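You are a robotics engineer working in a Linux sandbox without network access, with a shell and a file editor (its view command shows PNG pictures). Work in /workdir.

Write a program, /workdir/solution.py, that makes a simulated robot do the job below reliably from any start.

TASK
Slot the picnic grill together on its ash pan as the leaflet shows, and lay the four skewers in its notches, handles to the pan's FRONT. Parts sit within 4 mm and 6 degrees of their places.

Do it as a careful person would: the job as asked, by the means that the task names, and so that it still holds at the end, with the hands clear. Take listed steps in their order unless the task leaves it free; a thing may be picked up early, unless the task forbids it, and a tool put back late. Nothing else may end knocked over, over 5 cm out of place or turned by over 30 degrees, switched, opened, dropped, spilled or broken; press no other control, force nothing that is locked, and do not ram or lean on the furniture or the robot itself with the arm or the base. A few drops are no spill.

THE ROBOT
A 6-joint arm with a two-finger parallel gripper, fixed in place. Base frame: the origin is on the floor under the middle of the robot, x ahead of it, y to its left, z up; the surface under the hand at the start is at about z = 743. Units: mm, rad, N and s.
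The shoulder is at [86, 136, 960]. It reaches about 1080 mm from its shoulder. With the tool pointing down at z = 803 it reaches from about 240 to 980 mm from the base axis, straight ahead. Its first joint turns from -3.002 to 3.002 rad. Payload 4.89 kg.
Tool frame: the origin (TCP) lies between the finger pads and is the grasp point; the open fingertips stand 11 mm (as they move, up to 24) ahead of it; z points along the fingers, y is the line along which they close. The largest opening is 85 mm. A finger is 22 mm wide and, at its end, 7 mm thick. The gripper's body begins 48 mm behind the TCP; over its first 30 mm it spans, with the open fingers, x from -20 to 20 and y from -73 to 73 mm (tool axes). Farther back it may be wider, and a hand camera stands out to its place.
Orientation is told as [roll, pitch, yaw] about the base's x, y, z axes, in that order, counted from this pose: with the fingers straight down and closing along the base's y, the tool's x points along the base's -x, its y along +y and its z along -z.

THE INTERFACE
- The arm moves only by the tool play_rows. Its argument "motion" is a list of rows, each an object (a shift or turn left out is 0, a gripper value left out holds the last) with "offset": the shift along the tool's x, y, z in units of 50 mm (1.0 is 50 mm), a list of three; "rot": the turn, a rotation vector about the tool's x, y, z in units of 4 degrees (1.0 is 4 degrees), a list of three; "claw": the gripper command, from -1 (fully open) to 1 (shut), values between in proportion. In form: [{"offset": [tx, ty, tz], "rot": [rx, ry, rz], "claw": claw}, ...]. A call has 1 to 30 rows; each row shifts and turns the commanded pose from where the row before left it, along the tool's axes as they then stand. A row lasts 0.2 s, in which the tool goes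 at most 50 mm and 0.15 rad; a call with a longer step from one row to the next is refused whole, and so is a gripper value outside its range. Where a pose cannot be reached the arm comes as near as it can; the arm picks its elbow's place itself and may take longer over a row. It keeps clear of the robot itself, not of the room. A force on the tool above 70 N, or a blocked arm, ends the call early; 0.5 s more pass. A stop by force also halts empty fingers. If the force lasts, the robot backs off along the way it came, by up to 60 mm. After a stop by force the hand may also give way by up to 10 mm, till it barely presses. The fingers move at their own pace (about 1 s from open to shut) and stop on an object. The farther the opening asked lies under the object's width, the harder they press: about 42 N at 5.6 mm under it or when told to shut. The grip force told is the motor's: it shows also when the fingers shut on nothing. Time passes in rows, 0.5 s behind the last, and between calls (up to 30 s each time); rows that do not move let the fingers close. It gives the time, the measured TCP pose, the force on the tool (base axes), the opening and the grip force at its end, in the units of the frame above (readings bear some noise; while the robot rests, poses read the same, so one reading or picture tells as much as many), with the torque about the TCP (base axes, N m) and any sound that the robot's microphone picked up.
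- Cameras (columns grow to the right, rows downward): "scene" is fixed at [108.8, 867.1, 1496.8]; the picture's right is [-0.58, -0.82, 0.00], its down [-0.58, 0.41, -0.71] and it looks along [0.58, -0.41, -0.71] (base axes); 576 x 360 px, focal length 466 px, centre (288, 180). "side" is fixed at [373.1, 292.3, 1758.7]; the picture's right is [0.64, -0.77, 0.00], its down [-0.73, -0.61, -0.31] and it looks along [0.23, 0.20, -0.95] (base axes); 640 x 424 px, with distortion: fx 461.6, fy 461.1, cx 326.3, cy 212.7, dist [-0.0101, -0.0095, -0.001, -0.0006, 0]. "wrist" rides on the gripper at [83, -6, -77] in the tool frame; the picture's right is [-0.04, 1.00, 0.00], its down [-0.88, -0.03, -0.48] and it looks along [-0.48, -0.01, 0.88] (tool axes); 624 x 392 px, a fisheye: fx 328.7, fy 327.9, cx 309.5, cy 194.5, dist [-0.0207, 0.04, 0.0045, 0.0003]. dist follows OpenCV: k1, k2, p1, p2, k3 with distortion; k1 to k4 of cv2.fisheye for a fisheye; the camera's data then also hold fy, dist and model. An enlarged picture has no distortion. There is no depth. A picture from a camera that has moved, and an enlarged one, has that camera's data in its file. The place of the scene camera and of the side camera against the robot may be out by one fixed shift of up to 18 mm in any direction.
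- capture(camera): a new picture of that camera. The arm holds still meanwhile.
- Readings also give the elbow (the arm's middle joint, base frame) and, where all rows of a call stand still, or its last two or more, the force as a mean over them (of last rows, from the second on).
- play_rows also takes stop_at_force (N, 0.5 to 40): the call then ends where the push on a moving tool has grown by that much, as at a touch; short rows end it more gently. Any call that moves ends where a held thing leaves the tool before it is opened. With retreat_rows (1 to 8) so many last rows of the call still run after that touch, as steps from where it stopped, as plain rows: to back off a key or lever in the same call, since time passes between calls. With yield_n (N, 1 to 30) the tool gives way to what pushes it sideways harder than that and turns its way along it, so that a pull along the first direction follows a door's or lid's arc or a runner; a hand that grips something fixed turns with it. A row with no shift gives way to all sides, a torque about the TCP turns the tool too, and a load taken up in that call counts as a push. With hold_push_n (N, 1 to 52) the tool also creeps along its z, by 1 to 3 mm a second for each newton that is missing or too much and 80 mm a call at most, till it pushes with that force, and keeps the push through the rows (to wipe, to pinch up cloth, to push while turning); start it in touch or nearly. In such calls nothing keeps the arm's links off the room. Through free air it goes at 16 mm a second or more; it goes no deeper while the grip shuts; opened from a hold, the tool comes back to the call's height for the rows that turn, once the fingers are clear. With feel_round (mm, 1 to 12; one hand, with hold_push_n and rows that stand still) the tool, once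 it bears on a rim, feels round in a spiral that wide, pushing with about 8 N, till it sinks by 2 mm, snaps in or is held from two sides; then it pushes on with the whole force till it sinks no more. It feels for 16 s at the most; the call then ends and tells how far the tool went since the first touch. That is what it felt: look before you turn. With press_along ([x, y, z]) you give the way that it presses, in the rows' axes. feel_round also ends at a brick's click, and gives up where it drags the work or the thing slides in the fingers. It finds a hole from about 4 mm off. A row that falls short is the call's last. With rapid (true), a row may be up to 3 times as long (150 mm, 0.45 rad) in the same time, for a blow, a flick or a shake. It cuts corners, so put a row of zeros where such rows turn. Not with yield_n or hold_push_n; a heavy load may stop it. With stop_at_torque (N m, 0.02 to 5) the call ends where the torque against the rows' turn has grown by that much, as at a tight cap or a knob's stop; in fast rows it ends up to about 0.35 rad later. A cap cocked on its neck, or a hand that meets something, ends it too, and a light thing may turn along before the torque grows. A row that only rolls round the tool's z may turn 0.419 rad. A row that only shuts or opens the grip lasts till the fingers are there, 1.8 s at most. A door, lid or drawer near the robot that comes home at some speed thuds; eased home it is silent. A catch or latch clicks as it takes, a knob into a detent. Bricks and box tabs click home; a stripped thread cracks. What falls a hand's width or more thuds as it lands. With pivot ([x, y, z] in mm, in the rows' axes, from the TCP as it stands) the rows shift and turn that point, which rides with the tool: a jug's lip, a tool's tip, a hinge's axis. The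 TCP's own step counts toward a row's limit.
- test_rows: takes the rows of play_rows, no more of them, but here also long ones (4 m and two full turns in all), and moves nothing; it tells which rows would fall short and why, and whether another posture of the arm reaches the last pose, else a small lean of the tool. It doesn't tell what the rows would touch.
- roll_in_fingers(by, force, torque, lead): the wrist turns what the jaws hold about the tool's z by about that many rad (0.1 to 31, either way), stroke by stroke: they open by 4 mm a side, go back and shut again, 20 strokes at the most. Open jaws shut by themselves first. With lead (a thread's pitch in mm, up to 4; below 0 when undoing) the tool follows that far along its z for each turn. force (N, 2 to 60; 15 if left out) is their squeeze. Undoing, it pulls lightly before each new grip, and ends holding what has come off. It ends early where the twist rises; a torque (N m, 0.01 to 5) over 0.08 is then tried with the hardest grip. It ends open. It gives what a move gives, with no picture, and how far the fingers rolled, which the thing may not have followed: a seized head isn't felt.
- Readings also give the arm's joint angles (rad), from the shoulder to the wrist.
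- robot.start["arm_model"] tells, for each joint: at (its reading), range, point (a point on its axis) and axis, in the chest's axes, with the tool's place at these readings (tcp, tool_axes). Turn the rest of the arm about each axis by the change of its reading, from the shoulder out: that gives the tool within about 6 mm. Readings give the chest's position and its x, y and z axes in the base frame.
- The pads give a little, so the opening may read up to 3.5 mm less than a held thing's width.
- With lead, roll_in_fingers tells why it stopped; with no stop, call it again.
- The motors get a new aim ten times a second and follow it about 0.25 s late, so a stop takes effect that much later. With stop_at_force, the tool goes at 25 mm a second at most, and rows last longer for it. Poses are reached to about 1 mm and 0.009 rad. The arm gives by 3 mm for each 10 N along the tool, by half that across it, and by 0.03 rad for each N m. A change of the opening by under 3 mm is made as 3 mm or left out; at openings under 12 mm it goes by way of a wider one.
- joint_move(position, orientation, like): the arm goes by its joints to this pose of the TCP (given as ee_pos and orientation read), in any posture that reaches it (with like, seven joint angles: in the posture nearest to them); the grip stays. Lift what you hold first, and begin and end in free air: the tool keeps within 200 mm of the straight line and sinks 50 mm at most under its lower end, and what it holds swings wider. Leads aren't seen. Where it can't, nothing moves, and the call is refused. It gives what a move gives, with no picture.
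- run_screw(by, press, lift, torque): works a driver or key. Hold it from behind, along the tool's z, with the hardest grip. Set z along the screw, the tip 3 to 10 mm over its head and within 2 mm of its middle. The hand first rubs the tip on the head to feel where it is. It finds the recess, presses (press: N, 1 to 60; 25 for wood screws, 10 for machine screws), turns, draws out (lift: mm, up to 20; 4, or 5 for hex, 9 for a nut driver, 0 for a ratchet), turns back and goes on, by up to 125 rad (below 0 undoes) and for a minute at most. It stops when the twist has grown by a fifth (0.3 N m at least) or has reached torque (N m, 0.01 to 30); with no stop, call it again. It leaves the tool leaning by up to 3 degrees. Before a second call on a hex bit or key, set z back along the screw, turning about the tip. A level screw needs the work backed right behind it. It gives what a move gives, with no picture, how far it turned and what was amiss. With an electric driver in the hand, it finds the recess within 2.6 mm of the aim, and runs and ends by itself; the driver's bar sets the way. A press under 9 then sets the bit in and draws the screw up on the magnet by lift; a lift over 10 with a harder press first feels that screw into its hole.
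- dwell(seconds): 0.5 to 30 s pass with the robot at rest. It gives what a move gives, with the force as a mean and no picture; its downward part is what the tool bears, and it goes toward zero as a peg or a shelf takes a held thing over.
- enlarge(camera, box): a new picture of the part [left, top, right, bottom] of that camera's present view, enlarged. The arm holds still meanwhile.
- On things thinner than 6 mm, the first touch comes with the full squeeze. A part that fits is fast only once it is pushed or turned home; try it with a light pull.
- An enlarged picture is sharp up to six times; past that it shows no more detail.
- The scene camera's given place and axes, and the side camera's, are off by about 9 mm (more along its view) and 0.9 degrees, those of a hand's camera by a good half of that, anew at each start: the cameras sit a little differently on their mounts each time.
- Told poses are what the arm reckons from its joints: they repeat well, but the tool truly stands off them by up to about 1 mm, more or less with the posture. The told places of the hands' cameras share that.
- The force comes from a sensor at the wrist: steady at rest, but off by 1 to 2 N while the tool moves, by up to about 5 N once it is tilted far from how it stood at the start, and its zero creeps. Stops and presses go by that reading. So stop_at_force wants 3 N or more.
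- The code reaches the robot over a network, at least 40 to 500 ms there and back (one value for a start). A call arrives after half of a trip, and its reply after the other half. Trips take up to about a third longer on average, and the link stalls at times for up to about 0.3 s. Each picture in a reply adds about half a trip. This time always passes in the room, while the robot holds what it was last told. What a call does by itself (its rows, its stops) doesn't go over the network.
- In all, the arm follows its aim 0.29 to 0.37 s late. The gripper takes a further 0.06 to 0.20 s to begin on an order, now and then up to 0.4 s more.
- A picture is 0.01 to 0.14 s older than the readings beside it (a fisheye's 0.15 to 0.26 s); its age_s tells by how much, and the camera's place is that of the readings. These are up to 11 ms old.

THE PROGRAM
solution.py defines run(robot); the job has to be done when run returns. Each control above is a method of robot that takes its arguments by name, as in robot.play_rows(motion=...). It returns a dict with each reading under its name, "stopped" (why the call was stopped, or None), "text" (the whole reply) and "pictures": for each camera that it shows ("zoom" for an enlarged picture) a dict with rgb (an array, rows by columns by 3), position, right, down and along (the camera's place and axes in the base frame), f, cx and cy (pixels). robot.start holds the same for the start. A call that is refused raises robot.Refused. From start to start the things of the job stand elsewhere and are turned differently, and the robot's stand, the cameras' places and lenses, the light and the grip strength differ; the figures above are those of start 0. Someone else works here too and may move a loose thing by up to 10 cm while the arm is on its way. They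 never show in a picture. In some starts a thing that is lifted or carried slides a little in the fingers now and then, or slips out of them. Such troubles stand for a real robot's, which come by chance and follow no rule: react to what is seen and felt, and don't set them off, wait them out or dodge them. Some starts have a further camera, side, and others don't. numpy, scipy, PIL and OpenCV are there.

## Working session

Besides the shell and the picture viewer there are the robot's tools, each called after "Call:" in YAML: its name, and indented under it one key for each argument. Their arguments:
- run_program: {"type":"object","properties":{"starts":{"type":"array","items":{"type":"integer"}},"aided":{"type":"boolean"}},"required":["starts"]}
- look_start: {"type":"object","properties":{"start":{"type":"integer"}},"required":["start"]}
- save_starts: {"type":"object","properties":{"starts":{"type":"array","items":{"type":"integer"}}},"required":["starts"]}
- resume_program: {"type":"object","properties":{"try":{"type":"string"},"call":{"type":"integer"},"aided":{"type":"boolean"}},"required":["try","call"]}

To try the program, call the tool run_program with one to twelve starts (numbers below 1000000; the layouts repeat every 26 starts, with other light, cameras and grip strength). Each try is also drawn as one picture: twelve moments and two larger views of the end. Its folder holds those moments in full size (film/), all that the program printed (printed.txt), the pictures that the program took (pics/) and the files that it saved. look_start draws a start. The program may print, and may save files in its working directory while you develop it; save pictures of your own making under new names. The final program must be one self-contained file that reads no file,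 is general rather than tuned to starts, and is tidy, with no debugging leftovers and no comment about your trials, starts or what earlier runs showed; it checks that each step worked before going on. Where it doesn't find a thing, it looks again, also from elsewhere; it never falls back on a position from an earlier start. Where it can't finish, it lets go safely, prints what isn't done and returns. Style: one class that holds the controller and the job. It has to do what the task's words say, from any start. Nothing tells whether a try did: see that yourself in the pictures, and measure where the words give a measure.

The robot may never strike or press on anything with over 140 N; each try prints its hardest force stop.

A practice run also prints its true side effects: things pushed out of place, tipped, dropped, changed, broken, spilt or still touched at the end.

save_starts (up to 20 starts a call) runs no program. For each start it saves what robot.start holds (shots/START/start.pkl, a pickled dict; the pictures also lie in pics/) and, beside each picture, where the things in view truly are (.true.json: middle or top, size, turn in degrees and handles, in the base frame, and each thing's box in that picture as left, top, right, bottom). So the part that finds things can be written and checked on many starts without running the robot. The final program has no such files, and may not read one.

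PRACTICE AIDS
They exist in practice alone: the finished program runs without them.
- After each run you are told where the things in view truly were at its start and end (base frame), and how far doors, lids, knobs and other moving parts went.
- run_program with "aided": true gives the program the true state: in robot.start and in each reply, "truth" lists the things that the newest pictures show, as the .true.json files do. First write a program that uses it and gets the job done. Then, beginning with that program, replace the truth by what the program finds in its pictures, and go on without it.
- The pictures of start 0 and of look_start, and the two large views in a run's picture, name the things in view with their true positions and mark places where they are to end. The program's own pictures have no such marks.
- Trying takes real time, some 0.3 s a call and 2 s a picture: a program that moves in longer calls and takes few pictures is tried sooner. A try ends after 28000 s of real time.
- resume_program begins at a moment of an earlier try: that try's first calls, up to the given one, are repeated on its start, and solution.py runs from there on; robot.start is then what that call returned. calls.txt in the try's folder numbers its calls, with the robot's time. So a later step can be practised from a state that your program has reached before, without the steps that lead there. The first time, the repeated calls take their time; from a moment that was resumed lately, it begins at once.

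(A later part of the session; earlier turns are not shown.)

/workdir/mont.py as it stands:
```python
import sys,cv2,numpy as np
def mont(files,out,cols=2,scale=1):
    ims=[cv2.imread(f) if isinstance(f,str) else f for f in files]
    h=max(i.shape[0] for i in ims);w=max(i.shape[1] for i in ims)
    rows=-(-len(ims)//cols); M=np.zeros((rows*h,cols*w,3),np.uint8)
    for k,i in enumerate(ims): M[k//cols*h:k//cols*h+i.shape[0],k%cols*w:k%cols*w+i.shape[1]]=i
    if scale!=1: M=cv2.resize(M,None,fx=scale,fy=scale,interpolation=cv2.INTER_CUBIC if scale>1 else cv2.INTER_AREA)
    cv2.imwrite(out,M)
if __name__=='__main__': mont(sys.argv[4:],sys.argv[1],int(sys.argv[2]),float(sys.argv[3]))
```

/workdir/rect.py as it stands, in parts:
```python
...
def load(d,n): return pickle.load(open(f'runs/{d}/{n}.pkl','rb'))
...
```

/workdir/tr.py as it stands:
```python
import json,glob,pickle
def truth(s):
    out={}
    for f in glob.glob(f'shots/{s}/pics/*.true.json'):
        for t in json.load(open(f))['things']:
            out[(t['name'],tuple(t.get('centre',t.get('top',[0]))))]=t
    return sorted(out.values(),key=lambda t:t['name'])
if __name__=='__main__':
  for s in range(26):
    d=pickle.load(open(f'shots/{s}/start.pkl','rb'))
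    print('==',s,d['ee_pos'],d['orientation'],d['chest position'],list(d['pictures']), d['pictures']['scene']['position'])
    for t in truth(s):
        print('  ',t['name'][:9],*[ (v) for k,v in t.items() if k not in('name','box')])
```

```bash
cd /workdir; for s in 0 18 14; do echo == $s; cut -c1-170 runs/009_start$s/printed.txt | grep -v -E "zoom t|pan moved \[-?0. +-?0. +-?0.\]" | head -120; done | cut -c1-150 | head -260
```

```text
== 0
end t 42.2 moved [0. 0. 0.] tilt 5
  grasp [ 70.   0. 114.] [ 0.77  0.04 -0.64]
  grip True 2.4 36.5 [ 3.17 -3.65  3.07]
   grip t 52.3 inhand [  0.8 -12.9  -0.2] yaw -0.0 tilt 7 w 2.4 [ 3.17 -3.65  3.07] [-0.54, 0.34, 0.25]
  weight 3.23
   carry t 58.9 inhand [ 0.8 -6.7 -0.7] yaw 0.2 tilt 0 w 2.0 [ 3.3  0.1 -0.8] [-0.07, 0.91, 0.1]
  down False 0.6 [3.4 1.  1.3] [-0.16, 0.82, -0.01] 2.0 [0.3 0.8 0. ]
   seated t 63.9 inhand [ 1.4 -6.6 -1.3] yaw 0.3 tilt 0 w 2.0 [3.4 1.  1.3] [-0.16, 0.82, -0.01]
  result [ 0.1 -6.8 -0.2] 0
end t 76.8 moved [ -4.  30. -43.] tilt 90
NO GRASP
side t 83.3 moved [-1.  2.  0.] tilt 0
  grasp [ 0.  0. 61.] [ 0.  0. -1.]
  grip True 2.0 36.1 [ 0.09 -0.71  0.39]
   grip t 94.2 inhand [ 2.2 -0.7  0.2] yaw 0.1 tilt 0 w 2.0 [ 0.09 -0.71  0.39] [0.04, -0.07, 0.09]
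  weight 3.37
   carry t 100.8 inhand [2.  0.5 0.1] yaw 0.4 tilt 1 w 2.0 [ 0.2 -0.6 -3.4] [0.1, 0.04, 0.01]
  down False -3.3 [-0.4  0.1 -2.5] [0.17, 0.03, -0.03] 2.0 [0.3 1.6 0. ]
   seated t 107.2 inhand [ 2.4 -0.7 -0.1] yaw 0.4 tilt 2 w 2.0 [-0.4  0.1 -2.5] [0.17, 0.03, -0.03]
  result [-1.7  0.9 -6.4] 3
side t 119.5 moved [-2. -4. -1.] tilt 11
  grasp [ 0.  0. 61.] [ 0.  0. -1.]
  grip True 2.0 36.2 [-0.44 -0.54 -0.6 ]
   grip t 127.6 inhand [ 2.1 -0.6  4.5] yaw 0.4 tilt 0 w 2.0 [-0.44 -0.54 -0.6 ] [0.04, -0.09, 0.02]
  weight 2.44
   carry t 135.0 inhand [1.7 0.3 3.9] yaw -0.4 tilt 2 w 2.0 [-0.7  0.7 -4.1] [-0.1, -0.08, 0.01]
  down False -0.4 [-0.7  2.6 -4.8] [0.24, 0.01, 0.01] 2.0 [-0.3  5.5  0. ]
   seated t 140.8 inhand [ 1.3 -0.1  5. ] yaw -0.4 tilt 11 w 2.0 [-0.7  2.6 -4.8] [0.24, 0.01, 0.01]
  result [-5.   1.2  1.6] 11
grate t 153.6 moved [0. 0. 0.] tilt 1
  grasp [ 0.  0. 30.] [ 0.  0. -1.]
  grip True 4.4 38.3 [-0.47 -2.25  0.33]
   grip t 162.3 inhand [ 2.6  0.4 -6.6] yaw 0.2 tilt 1 w 4.4 [-0.47 -2.25  0.33] [-0.05, -0.04, 0.33]
  weight 11.16
   carry t 169.1 inhand [ 1.6  0.2 -6.6] yaw -0.6 tilt 3 w 4.4 [  2.4  -0.8 -10.7] [0.16, -0.55, -0.06]
  pan moved [-103.   30.    0.]
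  down False 76.3 [-0.9 -0.4 -8.1] [-0.01, -0.14, -0.01] 4.0 [-0.7  5.   0. ]
  down False 74.4 [-1.4 -0.8 -7.2] [-0.12, -0.12, 0.02] 4.0 [-0.8  4.8  0. ]
  down False 74.3 [ 1.8 -0.5 -4.6] [0.0, -0.11, -0.1] 4.0 [1.  4.8 0. ]
  down False 73.8 [ 0.9 -1.6 -7.3] [0.13, -0.12, 0.02] 4.0 [0.3 4.6 0. ]
  down False 73.4 [-0.1 -0.4 -6.9] [-0.08, -0.04, -0.01] 4.0 [-0.7  4.9  0. ]
   seated t 183.0 inhand [ 1.9 -0.3 -7.1] yaw -0.4 tilt 3 w 4.0 [-0.1 -0.4 -6.9] [-0.08, -0.04, -0.01]
  result [122.  -65.9  58.4] 4
skewer t 193.9 moved [0. 0. 0.] tilt 2
  grasp [-89.   0.  17.] [ 0.  0. -1.]
  grip True 14.4 41.9 [-0.55  0.51  2.73]
   grip t 205.4 inhand [ 0.5 -0.2 -2.5] yaw 0.5 tilt 10 w 14.4 [-0.55  0.51  2.73] [0.11, -0.04, 0.03]
  weight 3.61
   carry t 211.6 inhand [ 0.2 -0.1 -3.3] yaw 0.7 tilt 9 w 14.4 [-0.4 -1.1 -0.9] [0.19, -0.06, 0.01]
  down True -4.3 [ 0.5  0.1 -0.1] [0.03, 0.07, 0.04] 14.4 [ 1.8  5.4 -4.3]
   seated t 215.3 inhand [-0.9  1.1 17.2] yaw -2.4 tilt 18 w 14.4 [ 0.5  0.1 -0.1] [0.03, 0.07, 0.04]
  result [-61.7  47.4 -18.7] 23
skewer t 229.4 moved [-101.  388.   73.] tilt 27
  grasp [-89.   0.  17.] [ 0.  0. -1.]
  grip False 14.4 41.8 [0.05 0.4  2.57]
   grip t 238.1 inhand [ -8.8  19.4 -39.3] yaw -2.6 tilt 22 w 14.4 [0.05 0.4  2.57] [0.02, 0.02, 0.02]
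  weight 3.97
   !! 246.9 ['stopped in row 27: the held thing left the tool; the commanded pose is now the measured one']
   carry t 246.9 inhand [-125.9   81.3  -63.2] yaw 155.3 tilt 22 w 0.0 [-0.5 -0.8 -1. ] [0.12, -0.07, 0.02]
LOST
skewer t 253.1 moved [-123.  430.   79.] tilt 22
  grasp [-89.   0.  17.] [ 0.  0. -1.]
  grip False 14.4 41.6 [ 0.23 -0.93  0.5 ]
   grip t 260.4 inhand [ -7.4  12.1 -35.1] yaw -5.8 tilt 22 w 14.4 [ 0.23 -0.93  0.5 ] [0.17, 0.04, 0.0]
  weight 1.93
   carry t 267.2 inhand [ 8.7  0.4 -9.3] yaw 1.8 tilt 29 w 14.4 [0.8 0.1 0.1] [-0.11, -0.02, 0.05]
  down True 1.6 [ 0.1 -0.1  4.6] [0.0, -0.17, 0.05] 14.4 [ 0.1 -0.6  1.6]
   seated t 270.9 inhand [ 1.2  0.4 32.4] yaw -14.2 tilt 40 w 14.4 [ 0.1 -0.1  4.6] [0.0, -0.17, 0.05]
   !! 274.2 ['heard: thud, thud']
  result [-120.7    9.  -110.7] 4
skewer t 282.6 moved [-127.  457.   80.] tilt 22
  grasp [-89.   0.  17.] [ 0.  0. -1.]
  grip False 14.4 41.8 [ 1.12 -0.46  0.47]
   grip t 290.4 inhand [  1.8   0.  -31.4] yaw 1.2 tilt 22 w 14.4 [ 1.12 -0.46  0.47] [0.04, -0.01, -0.02]
  weight 1.82
   carry t 296.9 inhand [ 7.   1.  -9.5] yaw 3.0 tilt 23 w 14.4 [-0.1 -0.1 -1.6] [0.05, 0.0, 0.0]
  down True -0.6 [1.5 0.1 0.8] [-0.29, -0.15, 0.01] 14.4 [ 0.1 -0.2 -0.6]
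   seated t 300.6 inhand [8.1 0.1 2. ] yaw -0.0 tilt 13 w 14.4 [1.5 0.1 0.8] [-0.29, -0.15, 0.01]
  result [9.7 2.9 0.3] 12
== 18
end t 48.4 moved [0. 0. 0.] tilt 1
  grasp [  0.   0. 111.] [ 0.17  0.04 -0.98]
  grip True 1.9 33.2 [-1.41  4.16  0.21]
   grip t 58.7 inhand [-0.1 -7.4 -0.4] yaw 0.2 tilt 2 w 1.9 [-1.41  4.16  0.21] [0.23, -0.05, -0.03]
  weight 3.57
   carry t 65.7 inhand [-0.3 -6.  -0. ] yaw -0.2 tilt 0 w 1.9 [-0.8 -0.2 -3.3] [0.05, -0.12, 0.03]
  down False 0.2 [-0.8 -0.1 -3. ] [0.06, -0.11, -0.03] 1.9 [ 0.7 -0.2  0. ]
   seated t 71.6 inhand [-0.7 -6.5 -0.3] yaw 0.0 tilt 0 w 1.9 [-0.8 -0.1 -3. ] [0.06, -0.11, -0.03]
  result [ 0.1 -6.8 -0.2] 0
end t 84.4 moved [ 0. -5.  0.] tilt 2
  grasp [  0.   0. 111.] [-0.    0.03 -1.  ]
  grip True 1.9 33.5 [-0.51  2.87  0.03]
   grip t 99.6 inhand [ 0.3 -9.2  0.7] yaw 0.1 tilt 2 w 1.9 [-0.51  2.87  0.03] [0.12, -0.15, 0.01]
  weight 3.5
   carry t 109.6 inhand [-0.8 -6.9  1.2] yaw 0.0 tilt 1 w 1.9 [-0.5  0.3 -2.7] [-0.01, -0.07, 0.02]
  down False -0.7 [-0.8 -0.3 -2.7] [0.06, -0.13, 0.03] 1.9 [ 1.3 -0.2  0. ]
   seated t 115.5 inhand [-1.  -6.9  0.6] yaw -0.0 tilt 0 w 1.9 [-0.8 -0.3 -2.7] [0.06, -0.13, 0.03]
  result [-0.9 -6.6 -0.2] 0
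side t 126.9 moved [  0. -10.   0.] tilt 0
  grasp [ 0.  0. 60.] [ 0.  0. -1.]
  grip True 1.9 33.5 [ 0.31 -0.68  0.33]
   grip t 140.3 inhand [ 1.4 -0.5  0.8] yaw 0.2 tilt 0 w 1.9 [ 0.31 -0.68  0.33] [-0.04, 0.07, 0.04]
  weight 3.28
   carry t 147.7 inhand [ 1.3 -0.1  0.6] yaw 0.0 tilt 0 w 1.9 [-0.3  0.2 -3. ] [-0.03, -0.04, 0.01]
  down False -0.4 [-0.8 -0.5 -1.9] [-0.05, -0.06, 0.0] 1.9 [ 0.8 -0.5  0. ]
   seated t 154.6 inhand [ 1.7 -0.4  0.6] yaw 0.1 tilt 0 w 1.9 [-0.8 -0.5 -1.9] [-0.05, -0.06, 0.0]
  result [ 1.2 -1.1  0.2] 0
side t 167.7 moved [  0. -10.   0.] tilt 0
  grasp [ 0.  0. 60.] [ 0.  0. -1.]
  grip True 1.9 33.2 [-0.45 -0.93 -0.39]
   grip t 177.2 inhand [ 1.  -0.1 -0.3] yaw 0.2 tilt 0 w 1.9 [-0.45 -0.93 -0.39] [-0.03, -0.18, 0.04]
  weight 2.45
   carry t 184.5 inhand [ 0.9 -0.1 -0.9] yaw 0.4 tilt 0 w 1.9 [ 0.   0.2 -3. ] [-0.02, 0.03, 0.01]
  down False 0.6 [-0.5 -0.2 -2.6] [0.05, -0.01, -0.01] 1.9 [0.7 0.6 0. ]
   seated t 191.2 inhand [ 0.8  0.4 -0.4] yaw 0.0 tilt 0 w 1.9 [-0.5 -0.2 -2.6] [0.05, -0.01, -0.01]
  result [0.4 1.  0.2] 0
grate t 205.5 moved [0. 0. 0.] tilt 0
  grasp [ 0.  0. 30.] [ 0.  0. -1.]
  grip True 4.0 36.2 [-0.6   0.08  0.29]
   grip t 215.0 inhand [ 1.2 -0.4  0.4] yaw 0.1 tilt 0 w 4.0 [-0.6   0.08  0.29] [0.01, 0.08, -0.01]
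  weight 4.53
   carry t 222.6 inhand [ 0.7 -0.3  0.3] yaw -0.2 tilt 0 w 4.0 [-0.3 -0.7 -4.4] [0.1, -0.07, 0.01]
  down False 0.9 [-0.3 -0.3 -2.4] [0.05, -0.03, 0.01] 4.0 [1.1 0.1 0. ]
   seated t 229.2 inhand [ 1.1 -0.1 -0.3] yaw -0.1 tilt 0 w 4.0 [-0.3 -0.3 -2.4] [0.05, -0.03, 0.01]
  result [1.1 0.9 0.6] 0
skewer t 241.2 moved [0. 0. 0.] tilt 1
  grasp [-87.   0.  17.] [ 0.  0. -1.]
   !! 243.7 ['stops so far: 1, the hardest at 185 N', 'stopped in row 6: the force on the tool passed its limit at 185 N (the readings are from after 
   !! 245.4 ['stops so far: 1, the hardest at 185 N']
   !! 248.4 ['stops so far: 1, the hardest at 185 N']
  grip False 0.0 31.1 [0.79 0.07 0.79]
   grip t 248.4 inhand [ -1.4  -0.6 -72.3] yaw -0.1 tilt 1 w 0.0 [0.79 0.07 0.79] [0.05, 0.01, 0.02]
   !! 250.6 ['stops so far: 1, the hardest at 185 N']
  weight 1.83
   !! 254.2 ['stops so far: 1, the hardest at 185 N']
   carry t 254.2 inhand [  39.3 -240.9 -141.1] yaw -22.0 tilt 1 w 0.0 [-0.1 -0.1 -0.6] [0.02, -0.02, 0.02]
LOST
   !! 257.9 ['stops so far: 1, the hardest at 185 N']
   !! 260.5 ['stops so far: 1, the hardest at 185 N']
skewer t 260.5 moved [0. 0. 0.] tilt 0
  grasp [-87.   0.  17.] [ 0.  0. -1.]
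   !! 263.2 ['stops so far: 1, the hardest at 185 N']
   !! 266.7 ['stops so far: 1, the hardest at 185 N']
   !! 269.8 ['stops so far: 1, the hardest at 185 N']
  grip True 14.4 38.7 [ 0.07 -0.35 -0.06]
   grip t 269.8 inhand [-0.1 -0.7  0.6] yaw -0.2 tilt 0 w 14.4 [ 0.07 -0.35 -0.06] [0.08, -0.01, 0.02]
   !! 271.9 ['stops so far: 1, the hardest at 185 N']
  weight 0.86
   !! 275.9 ['stops so far: 1, the hardest at 185 N']
   carry t 275.9 inhand [-0.5 -0.6  1.1] yaw 0.1 tilt 0 w 13.9 [ 0.3  0.2 -0.8] [0.0, 0.05, 0.01]
   !! 278.3 ['stops so far: 1, the hardest at 185 N']
   !! 280.4 ['stops so far: 1, the hardest at 185 N']
  down True 0.4 [-0.1 -0.8 -0.4] [0.13, 0.01, 0.02] 13.9 [0.2 0.2 0.4]
   seated t 280.4 inhand [-0.5 -0.3  1.1] yaw 0.1 tilt 0 w 13.9 [-0.1 -0.8 -0.4] [0.13, 0.01, 0.02]
   !! 282.2 ['stops so far: 1, the hardest at 185 N']
   !! 283.9 ['stops so far: 1, the hardest at 185 N']
   !! 285.8 ['stops so far: 1, the hardest at 185 N']
  result [-0.3 -0.2  0.5] 0
   !! 288.9 ['stops so far: 1, the hardest at 185 N']
   !! 291.4 ['stops so far: 1, the hardest at 185 N']
skewer t 291.4 moved [0. 0. 0.] tilt 0
  grasp [-87.   0.  17.] [ 0.  0. -1.]
   !! 293.9 ['stops so far: 1, the hardest at 185 N']
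   !! 297.6 ['stops so far: 1, the hardest at 185 N']
   !! 300.8 ['stops so far: 1, the hardest at 185 N']
  grip True 13.9 39.2 [-0.06 -0.23  0.06]
   grip t 300.8 inhand [-0.6  0.6  0.3] yaw -0.1 tilt 0 w 13.9 [-0.06 -0.23  0.06] [0.06, 0.0, 0.02]
   !! 302.9 ['stops so far: 1, the hardest at 185 N']
  weight 0.78
   !! 306.7 ['stops so far: 1, the hardest at 185 N']
   carry t 306.7 inhand [-0.3 -0.3  0.7] yaw 0.2 tilt 0 w 13.9 [ 0.1 -0.3 -0.8] [0.06, 0.03, 0.0]
   !! 309.1 ['stops so far: 1, the hardest at 185 N']
   !! 311.2 ['stops so far: 1, the hardest at 185 N']
  down True 0.3 [-0.1 -0.4  0.1] [0.05, 0.0, 0.01] 13.9 [ 0.7 -0.2  0.3]
   seated t 311.2 inhand [-0.7  0.1  0.5] yaw 0.2 tilt 0 w 13.9 [-0.1 -0.4  0.1] [0.05, 0.0, 0.01]
   !! 313.3 ['stops so far: 1, the hardest at 185 N']
   !! 315.0 ['stops so far: 1, the hardest at 185 N']
   !! 316.9 ['stops so far: 1, the hardest at 185 N']
  result [-0.1 -0.5  0.5] 0
   !! 320.2 ['stops so far: 1, the hardest at 185 N']
   !! 322.8 ['stops so far: 1, the hardest at 185 N']
skewer t 322.8 moved [0. 0. 0.] tilt 0
  grasp [-87.   0.  17.] [ 0.  0. -1.]
   !! 325.3 ['stops so far: 1, the hardest at 185 N']
   !! 329.0 ['stops so far: 1, the hardest at 185 N']
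   !! 331.8 ['stops so far: 1, the hardest at 185 N']
  grip True 14.4 38.7 [-0.19  0.08  0.46]
   grip t 331.8 inhand [-0.3 -0.2  0.3] yaw -0.0 tilt 0 w 14.4 [-0.19  0.08  0.46] [0.01, -0.01, 0.02]
   !! 333.9 ['stops so far: 1, the hardest at 185 N']
  weight 1.4
   !! 337.7 ['stops so far: 1, the hardest at 185 N']
   carry t 337.7 inhand [-0.7  0.5  0.4] yaw 0.3 tilt 0 w 13.9 [ 0.  -1.2 -0.7] [0.17, 0.01, 0.01]
   !! 340.1 ['stops so far: 1, the hardest at 185 N']
   !! 342.2 ['stops so far: 1, the hardest at 185 N']
  down True 0.9 [-0.2 -0.2 -0.4] [0.04, 0.0, 0.02] 13.9 [0.9 0.4 0.9]
   seated t 342.2 inhand [-0.8  0.3 -0.1] yaw 0.3 tilt 0 w 13.9 [-0.2 -0.2 -0.4] [0.04, 0.0, 0.02]
   !! 344.2 ['stops so far: 1, the hardest at 185 N']
   !! 345.9 ['stops so far: 1, the hardest at 185 N']
   !! 347.8 ['stops so far: 1, the hardest at 185 N']
  result [0.1 0.3 0.5] 0
== 14
end t 51.5 moved [0. 0. 0.] tilt 1
NO GRASP
end t 61.2 moved [0. 0. 0.] tilt 1
  grasp [-20.   0. 112.] [ 0.34 -0.07 -0.94]
  grip True 2.0 19.7 [-1.31  2.87 -0.06]
   grip t 77.5 inhand [ 1.6 -6.9  0.1] yaw 0.6 tilt 2 w 2.0 [-1.31  2.87 -0.06] [0.24, -0.23, 0.08]
  weight 3.41
   carry t 87.0 inhand [-0.8 -6.7 -0.4] yaw -0.1 tilt 1 w 2.0 [ 1.3  0.7 -3. ] [-0.09, 0.1, 0.04]
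  down False -0.4 [ 1.8  0.7 -2.8] [-0.05, 0.18, 0.07] 2.0 [-0.3  0.6  0. ]
   seated t 93.0 inhand [-1.  -6.9  0.1] yaw -0.2 tilt 0 w 2.0 [ 1.8  0.7 -2.8] [-0.05, 0.18, 0.07]
  result [-1.  -8.  -0.4] 1
side t 105.3 moved [ 0. -2.  0.] tilt 0
  grasp [ 0.  0. 60.] [ 0.  0. -1.]
  grip True 2.0 19.7 [-0.24  0.46  0.11]
   grip t 120.5 inhand [-1.3 -0.4  0. ] yaw 0.1 tilt 0 w 2.0 [-0.24  0.46  0.11] [-0.07, 0.01, -0.07]
  weight 3.35
   carry t 127.4 inhand [-0.9  0.   0.4] yaw -0.4 tilt 0 w 2.0 [ 0.   0.5 -3.2] [-0.06, 0.01, 0.01]
  down True -4.2 [-0.8  3.9  2.2] [-0.15, 0.03, -0.02] 2.0 [-1.1  1.6  1.8]
   seated t 134.5 inhand [-0.8  0.3  0.1] yaw -0.4 tilt 2 w 2.0 [-0.8  3.9  2.2] [-0.15, 0.03, -0.02]
  result [ 2.4  1.  -7.1] 3
side t 149.4 moved [-1. -2.  0.] tilt 0
  grasp [ 0.  0. 60.] [ 0.  0. -1.]
  grip True 2.0 19.9 [-0.36  0.16  0.  ]
   grip t 159.5 inhand [-1.7 -0.4  0.8] yaw 0.1 tilt 0 w 2.0 [-0.36  0.16  0.  ] [0.02, -0.04, -0.05]
  weight 3.2
   carry t 167.7 inhand [-2.5  0.6  1.3] yaw -0.1 tilt 1 w 2.0 [-0.3  0.1 -2.8] [-0.01, -0.02, 0.0]
  down True -5.2 [-0.1  0.6 -0.1] [-0.25, -0.03, 0.03] 2.0 [-0.7  0.1  0.8]
   seated t 174.8 inhand [-1.9  0.3  1.1] yaw -0.1 tilt 2 w 2.0 [-0.1  0.6 -0.1] [-0.25, -0.03, 0.03]
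  result [-2.  -1.4 -7.1] 3
grate t 188.0 moved [0. 0. 0.] tilt 0
  grasp [ 0.  0. 30.] [ 0.  0. -1.]
  grip True 4.0 22.3 [-0.02  0.02  0.24]
   grip t 197.1 inhand [ 0.4  0.3 -1.1] yaw -0.2 tilt 0 w 4.0 [-0.02  0.02  0.24] [0.06, -0.08, 0.09]
  weight 4.75
   carry t 204.7 inhand [-0.4 -0.3 -0.4] yaw -0.2 tilt 0 w 4.0 [ 0.3 -0.4 -3.5] [0.07, 0.02, 0.02]
  down True -5.7 [-0.3  0.1 -3.9] [-0.02, -0.05, 0.01] 4.0 [-0.3  0.7  0.3]
   seated t 211.6 inhand [-1.6 -0.4 -1.9] yaw -0.2 tilt 14 w 4.0 [-0.3  0.1 -3.9] [-0.02, -0.05, 0.01]
  result [ -1.1  -0.9 -26.6] 16
skewer t 224.2 moved [0. 0. 0.] tilt 0
  grasp [-88.   0.  17.] [ 0.  0. -1.]
  grip True 14.4 24.7 [-0.01  0.26  0.37]
   grip t 234.2 inhand [ 0.5 -0.2 -0.6] yaw -0.2 tilt 0 w 14.4 [-0.01  0.26  0.37] [-0.05, 0.02, 0.01]
  weight 1.2
   carry t 240.6 inhand [ 0.1 -0.2 -0.6] yaw -0.1 tilt 0 w 14.4 [-0.1 -0.3 -0.8] [0.04, 0.01, 0.0]
  down True 0.6 [ 0.1 -0.1 -0.2] [0.01, 0.05, 0.01] 14.4 [-0.8  0.6  0.6]
   seated t 245.3 inhand [ 0.6  0.  -0.2] yaw -0.1 tilt 0 w 14.4 [ 0.1 -0.1 -0.2] [0.01, 0.05, 0.01]
  result [ -0.7   3.9 -11.9] 4
skewer t 257.5 moved [0. 0. 0.] tilt 0
  grasp [-88.   0.  17.] [ 0.  0. -1.]
  grip True 14.4 24.8 [0.23 0.16 0.16]
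   grip t 267.3 inhand [ 0.2 -0.7 -1.2] yaw -0.3 tilt 0 w 14.4 [0.23 0.16 0.16] [-0.02, 0.02, 0.0]
  weight 0.96
   carry t 273.7 inhand [ 0.6 -0.3 -2.4] yaw -0.2 tilt 3 w 14.4 [-0.1 -0.4 -0.5] [0.05, -0.01, -0.01]
  down True 2.1 [-0.2  0.4 -0.1] [0.1, -0.1, 0.16] 14.4 [-0.8  0.9  2.1]
   seated t 278.3 inhand [-0.2  0.3 -3. ] yaw 0.6 tilt 3 w 14.4 [-0.2  0.4 -0.1] [0.1, -0.1, 0.16]
  result [-0.6  3.8 -8.9] 4
skewer t 290.3 moved [0. 0. 0.] tilt 0
  grasp [-88.   0.  17.] [ 0.  0. -1.]
```

```bash
cd /workdir; cat > ds.py <<'E'
import pickle,glob,cv2,numpy as np
from mont import mont
def D(s): return 'runs/008_start2' if s==2 else f'runs/009_start{s}'
def V(s,tag): return [pickle.load(open(f,'rb')) for f in sorted(glob.glob(f'{D(s)}/v*_{tag}.pkl'))]
def bgr(v): return np.ascontiguousarray((v['lens'] if isinstance(v,dict) else v.lens)['rgb'][...,::-1])
S=[0,1,2,3,4,7,12,13,14,18,19,21,23]
E
python -c "
from ds import *
mont([bgr(v) for s in (0,18,3,19) for v in V(s,'over')],'pics/a.png',3)
mont([bgr(v) for s in (0,4) for v in V(s,'cal')[:3]],'pics/b.png',3)
"; python tr.py | sed -n '1,60p' | cut -c1-150
```

```text
== 0 [592.2, 35.1, 1045.5] [0.0, 0.002, 0.0] [-0.1, -0.0, 960.2] ['scene', 'wrist', 'side'] [ 108.8  867.1 1496.8]
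   black end [623.0, 859.0, 814.0] [178.0, 16.0, 126.0] -173.0 5 [751.0, 878.0]
   black end [632.0, 791.0, 814.0] [178.0, 16.0, 126.0] -173.0 5 [751.0, 878.0]
   fire grat [700.0, 70.0, 767.0] [214.0, 137.0, 31.0] 5.0 1 [750.0, 784.0]
   flat skew [637.0, 273.0, 748.0] [15.0, 264.0, 15.0] -85.0 2 [736.0, 759.0]
   flat skew [687.0, 212.0, 765.0] [15.0, 264.0, 15.0] -85.0 0 [758.0, 773.0]
   flat skew [690.0, 181.0, 765.0] [15.0, 264.0, 15.0] -85.0 0 [758.0, 773.0]
   flat skew [693.0, 149.0, 765.0] [15.0, 264.0, 15.0] -85.0 0 [758.0, 773.0]
   red side  [612.0, 725.0, 789.0] [256.0, 2.0, 73.0] 162.0 0 [752.0, 825.0]
   red side  [650.0, 654.0, 789.0] [256.0, 2.0, 73.0] -173.0 0 [752.0, 825.0]
   skewer bo [694.0, 134.0, 754.0] [261.0, 322.0, 22.0] -85.0 0 [743.0, 764.0]
   steel ash [692.0, 452.0, 762.0] [283.0, 189.0, 38.0] -81.0 0 [743.0, 780.0]
== 1 [251.1, 385.9, 1008.5] [0.0, 0.0, 0.002] [-0.0, 0.0, 959.9] ['scene', 'wrist'] [ 400.3  482.  1797.4]
   black end [584.0, 855.0, 805.0] [167.0, 15.0, 118.0] -1.0 1 [746.0, 864.0]
   black end [583.0, 791.0, 805.0] [167.0, 15.0, 118.0] -1.0 1 [746.0, 864.0]
   fire grat [641.0, 51.0, 761.0] [201.0, 128.0, 29.0] -178.0 0 [746.0, 776.0]
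   flat skew [635.0, 231.0, 762.0] [14.0, 248.0, 14.0] -88.0 0 [755.0, 769.0]
   flat skew [645.0, 199.0, 762.0] [14.0, 248.0, 14.0] -88.0 0 [755.0, 769.0]
   flat skew [637.0, 165.0, 762.0] [14.0, 248.0, 14.0] -88.0 0 [755.0, 769.0]
   flat skew [649.0, 138.0, 762.0] [14.0, 248.0, 14.0] -89.0 0 [755.0, 769.0]
   red side  [587.0, 736.0, 780.0] [240.0, 2.0, 69.0] 19.0 0 [746.0, 815.0]
   red side  [581.0, 666.0, 780.0] [240.0, 2.0, 69.0] 179.0 0 [746.0, 815.0]
   steel ash [639.0, 414.0, 755.0] [265.0, 177.0, 35.0] -84.0 0 [737.0, 773.0]
== 2 [335.3, 491.6, 1009.7] [0.0, 0.0, -0.002] [0.1, 0.1, 960.0] ['scene', 'wrist', 'side'] [ 336.  -160.5 1659.3]
   black end [514.0, 738.0, 813.0] [173.0, 15.0, 122.0] 4.0 1 [752.0, 874.0]
   black end [519.0, 672.0, 813.0] [173.0, 15.0, 122.0] 4.0 1 [752.0, 874.0]
   fire grat [537.0, -42.0, 767.0] [208.0, 133.0, 30.0] 174.0 0 [752.0, 783.0]
   flat skew [557.0, 141.0, 767.0] [14.0, 256.0, 14.0] -96.0 0 [760.0, 774.0]
   flat skew [553.0, 108.0, 767.0] [14.0, 256.0, 14.0] -96.0 0 [760.0, 774.0]
   flat skew [550.0, 75.0, 767.0] [14.0, 256.0, 14.0] -96.0 0 [760.0, 774.0]
   flat skew [546.0, 42.0, 767.0] [14.0, 256.0, 14.0] -96.0 0 [760.0, 774.0]
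   plate rac [521.0, 645.0, 760.0] [285.0, 305.0, 34.0] -86.0 0 [743.0, 777.0]
   red side  [523.0, 609.0, 788.0] [248.0, 2.0, 71.0] -176.0 0 [752.0, 823.0]
   red side  [528.0, 543.0, 788.0] [248.0, 2.0, 71.0] -176.0 0 [752.0, 823.0]
   steel ash [553.0, 339.0, 761.0] [274.0, 183.0, 37.0] -84.0 0 [743.0, 780.0]
== 3 [554.8, 75.4, 976.5] [0.002, 0.004, 0.002] [0.1, -0.0, 960.0] ['scene', 'wrist', 'side'] [ 361.6  948.1 1415.9]
   black end [651.0, 707.0, 803.0] [161.0, 14.0, 114.0] -1.0 1 [746.0, 860.0]
   black end [651.0, 646.0, 803.0] [161.0, 14.0, 114.0] -1.0 1 [746.0, 860.0]
   fire grat [685.0, -64.0, 761.0] [194.0, 124.0, 28.0] -177.0 0 [747.0, 775.0]
   flat skew [651.0, 173.0, 742.0] [13.0, 239.0, 13.0] 91.0 2 [732.0, 752.0]
   flat skew [670.0, 93.0, 762.0] [13.0, 239.0, 13.0] -90.0 0 [755.0, 769.0]
   flat skew [695.0, 62.0, 762.0] [13.0, 239.0, 13.0] -85.0 0 [755.0, 769.0]
   flat skew [693.0, 25.0, 762.0] [13.0, 239.0, 13.0] -87.0 0 [755.0, 769.0]
   red side  [650.0, 587.0, 779.0] [231.0, 2.0, 66.0] -1.0 0 [746.0, 812.0]
   red side  [650.0, 506.0, 779.0] [231.0, 2.0, 66.0] 5.0 0 [746.0, 812.0]
   skewer bo [693.0, 9.0, 749.0] [277.0, 277.0, 24.0] -87.0 0 [737.0, 761.0]
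   steel ash [673.0, 334.0, 755.0] [256.0, 171.0, 34.0] -87.0 0 [737.0, 772.0]
== 4 [452.2, -68.3, 1037.5] [-0.002, -0.002, 0.004] [-0.0, -0.0, 959.9] ['scene', 'wrist', 'side'] [ 184.1  786.1 1491.9]
   black end [704.0, 728.0, 805.0] [181.0, 16.0, 128.0] -5.0 1 [741.0, 869.0]
   black end [698.0, 659.0, 805.0] [181.0, 16.0, 128.0] -5.0 1 [741.0, 869.0]
   fire grat [648.0, -62.0, 757.0] [218.0, 139.0, 32.0] -4.0 1 [739.0, 774.0]
   flat skew [662.0, 117.0, 755.0] [15.0, 268.0, 15.0] -94.0 0 [747.0, 762.0]
   flat skew [660.0, 85.0, 755.0] [15.0, 268.0, 15.0] -94.0 0 [747.0, 762.0]
   flat skew [682.0, 66.0, 755.0] [15.0, 268.0, 15.0] 86.0 0 [747.0, 762.0]
   flat skew [655.0, 20.0, 755.0] [15.0, 268.0, 15.0] -94.0 0 [747.0, 762.0]
   red side  [692.0, 593.0, 778.0] [260.0, 2.0, 75.0] 175.0 0 [741.0, 816.0]
   red side  [685.0, 524.0, 778.0] [260.0, 2.0, 75.0] 175.0 0 [741.0, 816.0]
   skewer bo [654.0, 4.0, 743.0] [269.0, 289.0, 22.0] -94.0 0 [731.0, 754.0]
   steel ash [659.0, 314.0, 751.0] [287.0, 192.0, 38.0] -101.0 0 [731.0, 770.0]
== 5 [585.2, -207.3, 1014.4] [0.0, 0.002, 0.002] [-0.0, -0.0, 960.0] ['scene', 'wrist', 'side'] [ 398.8  788.2 1606.9]
```

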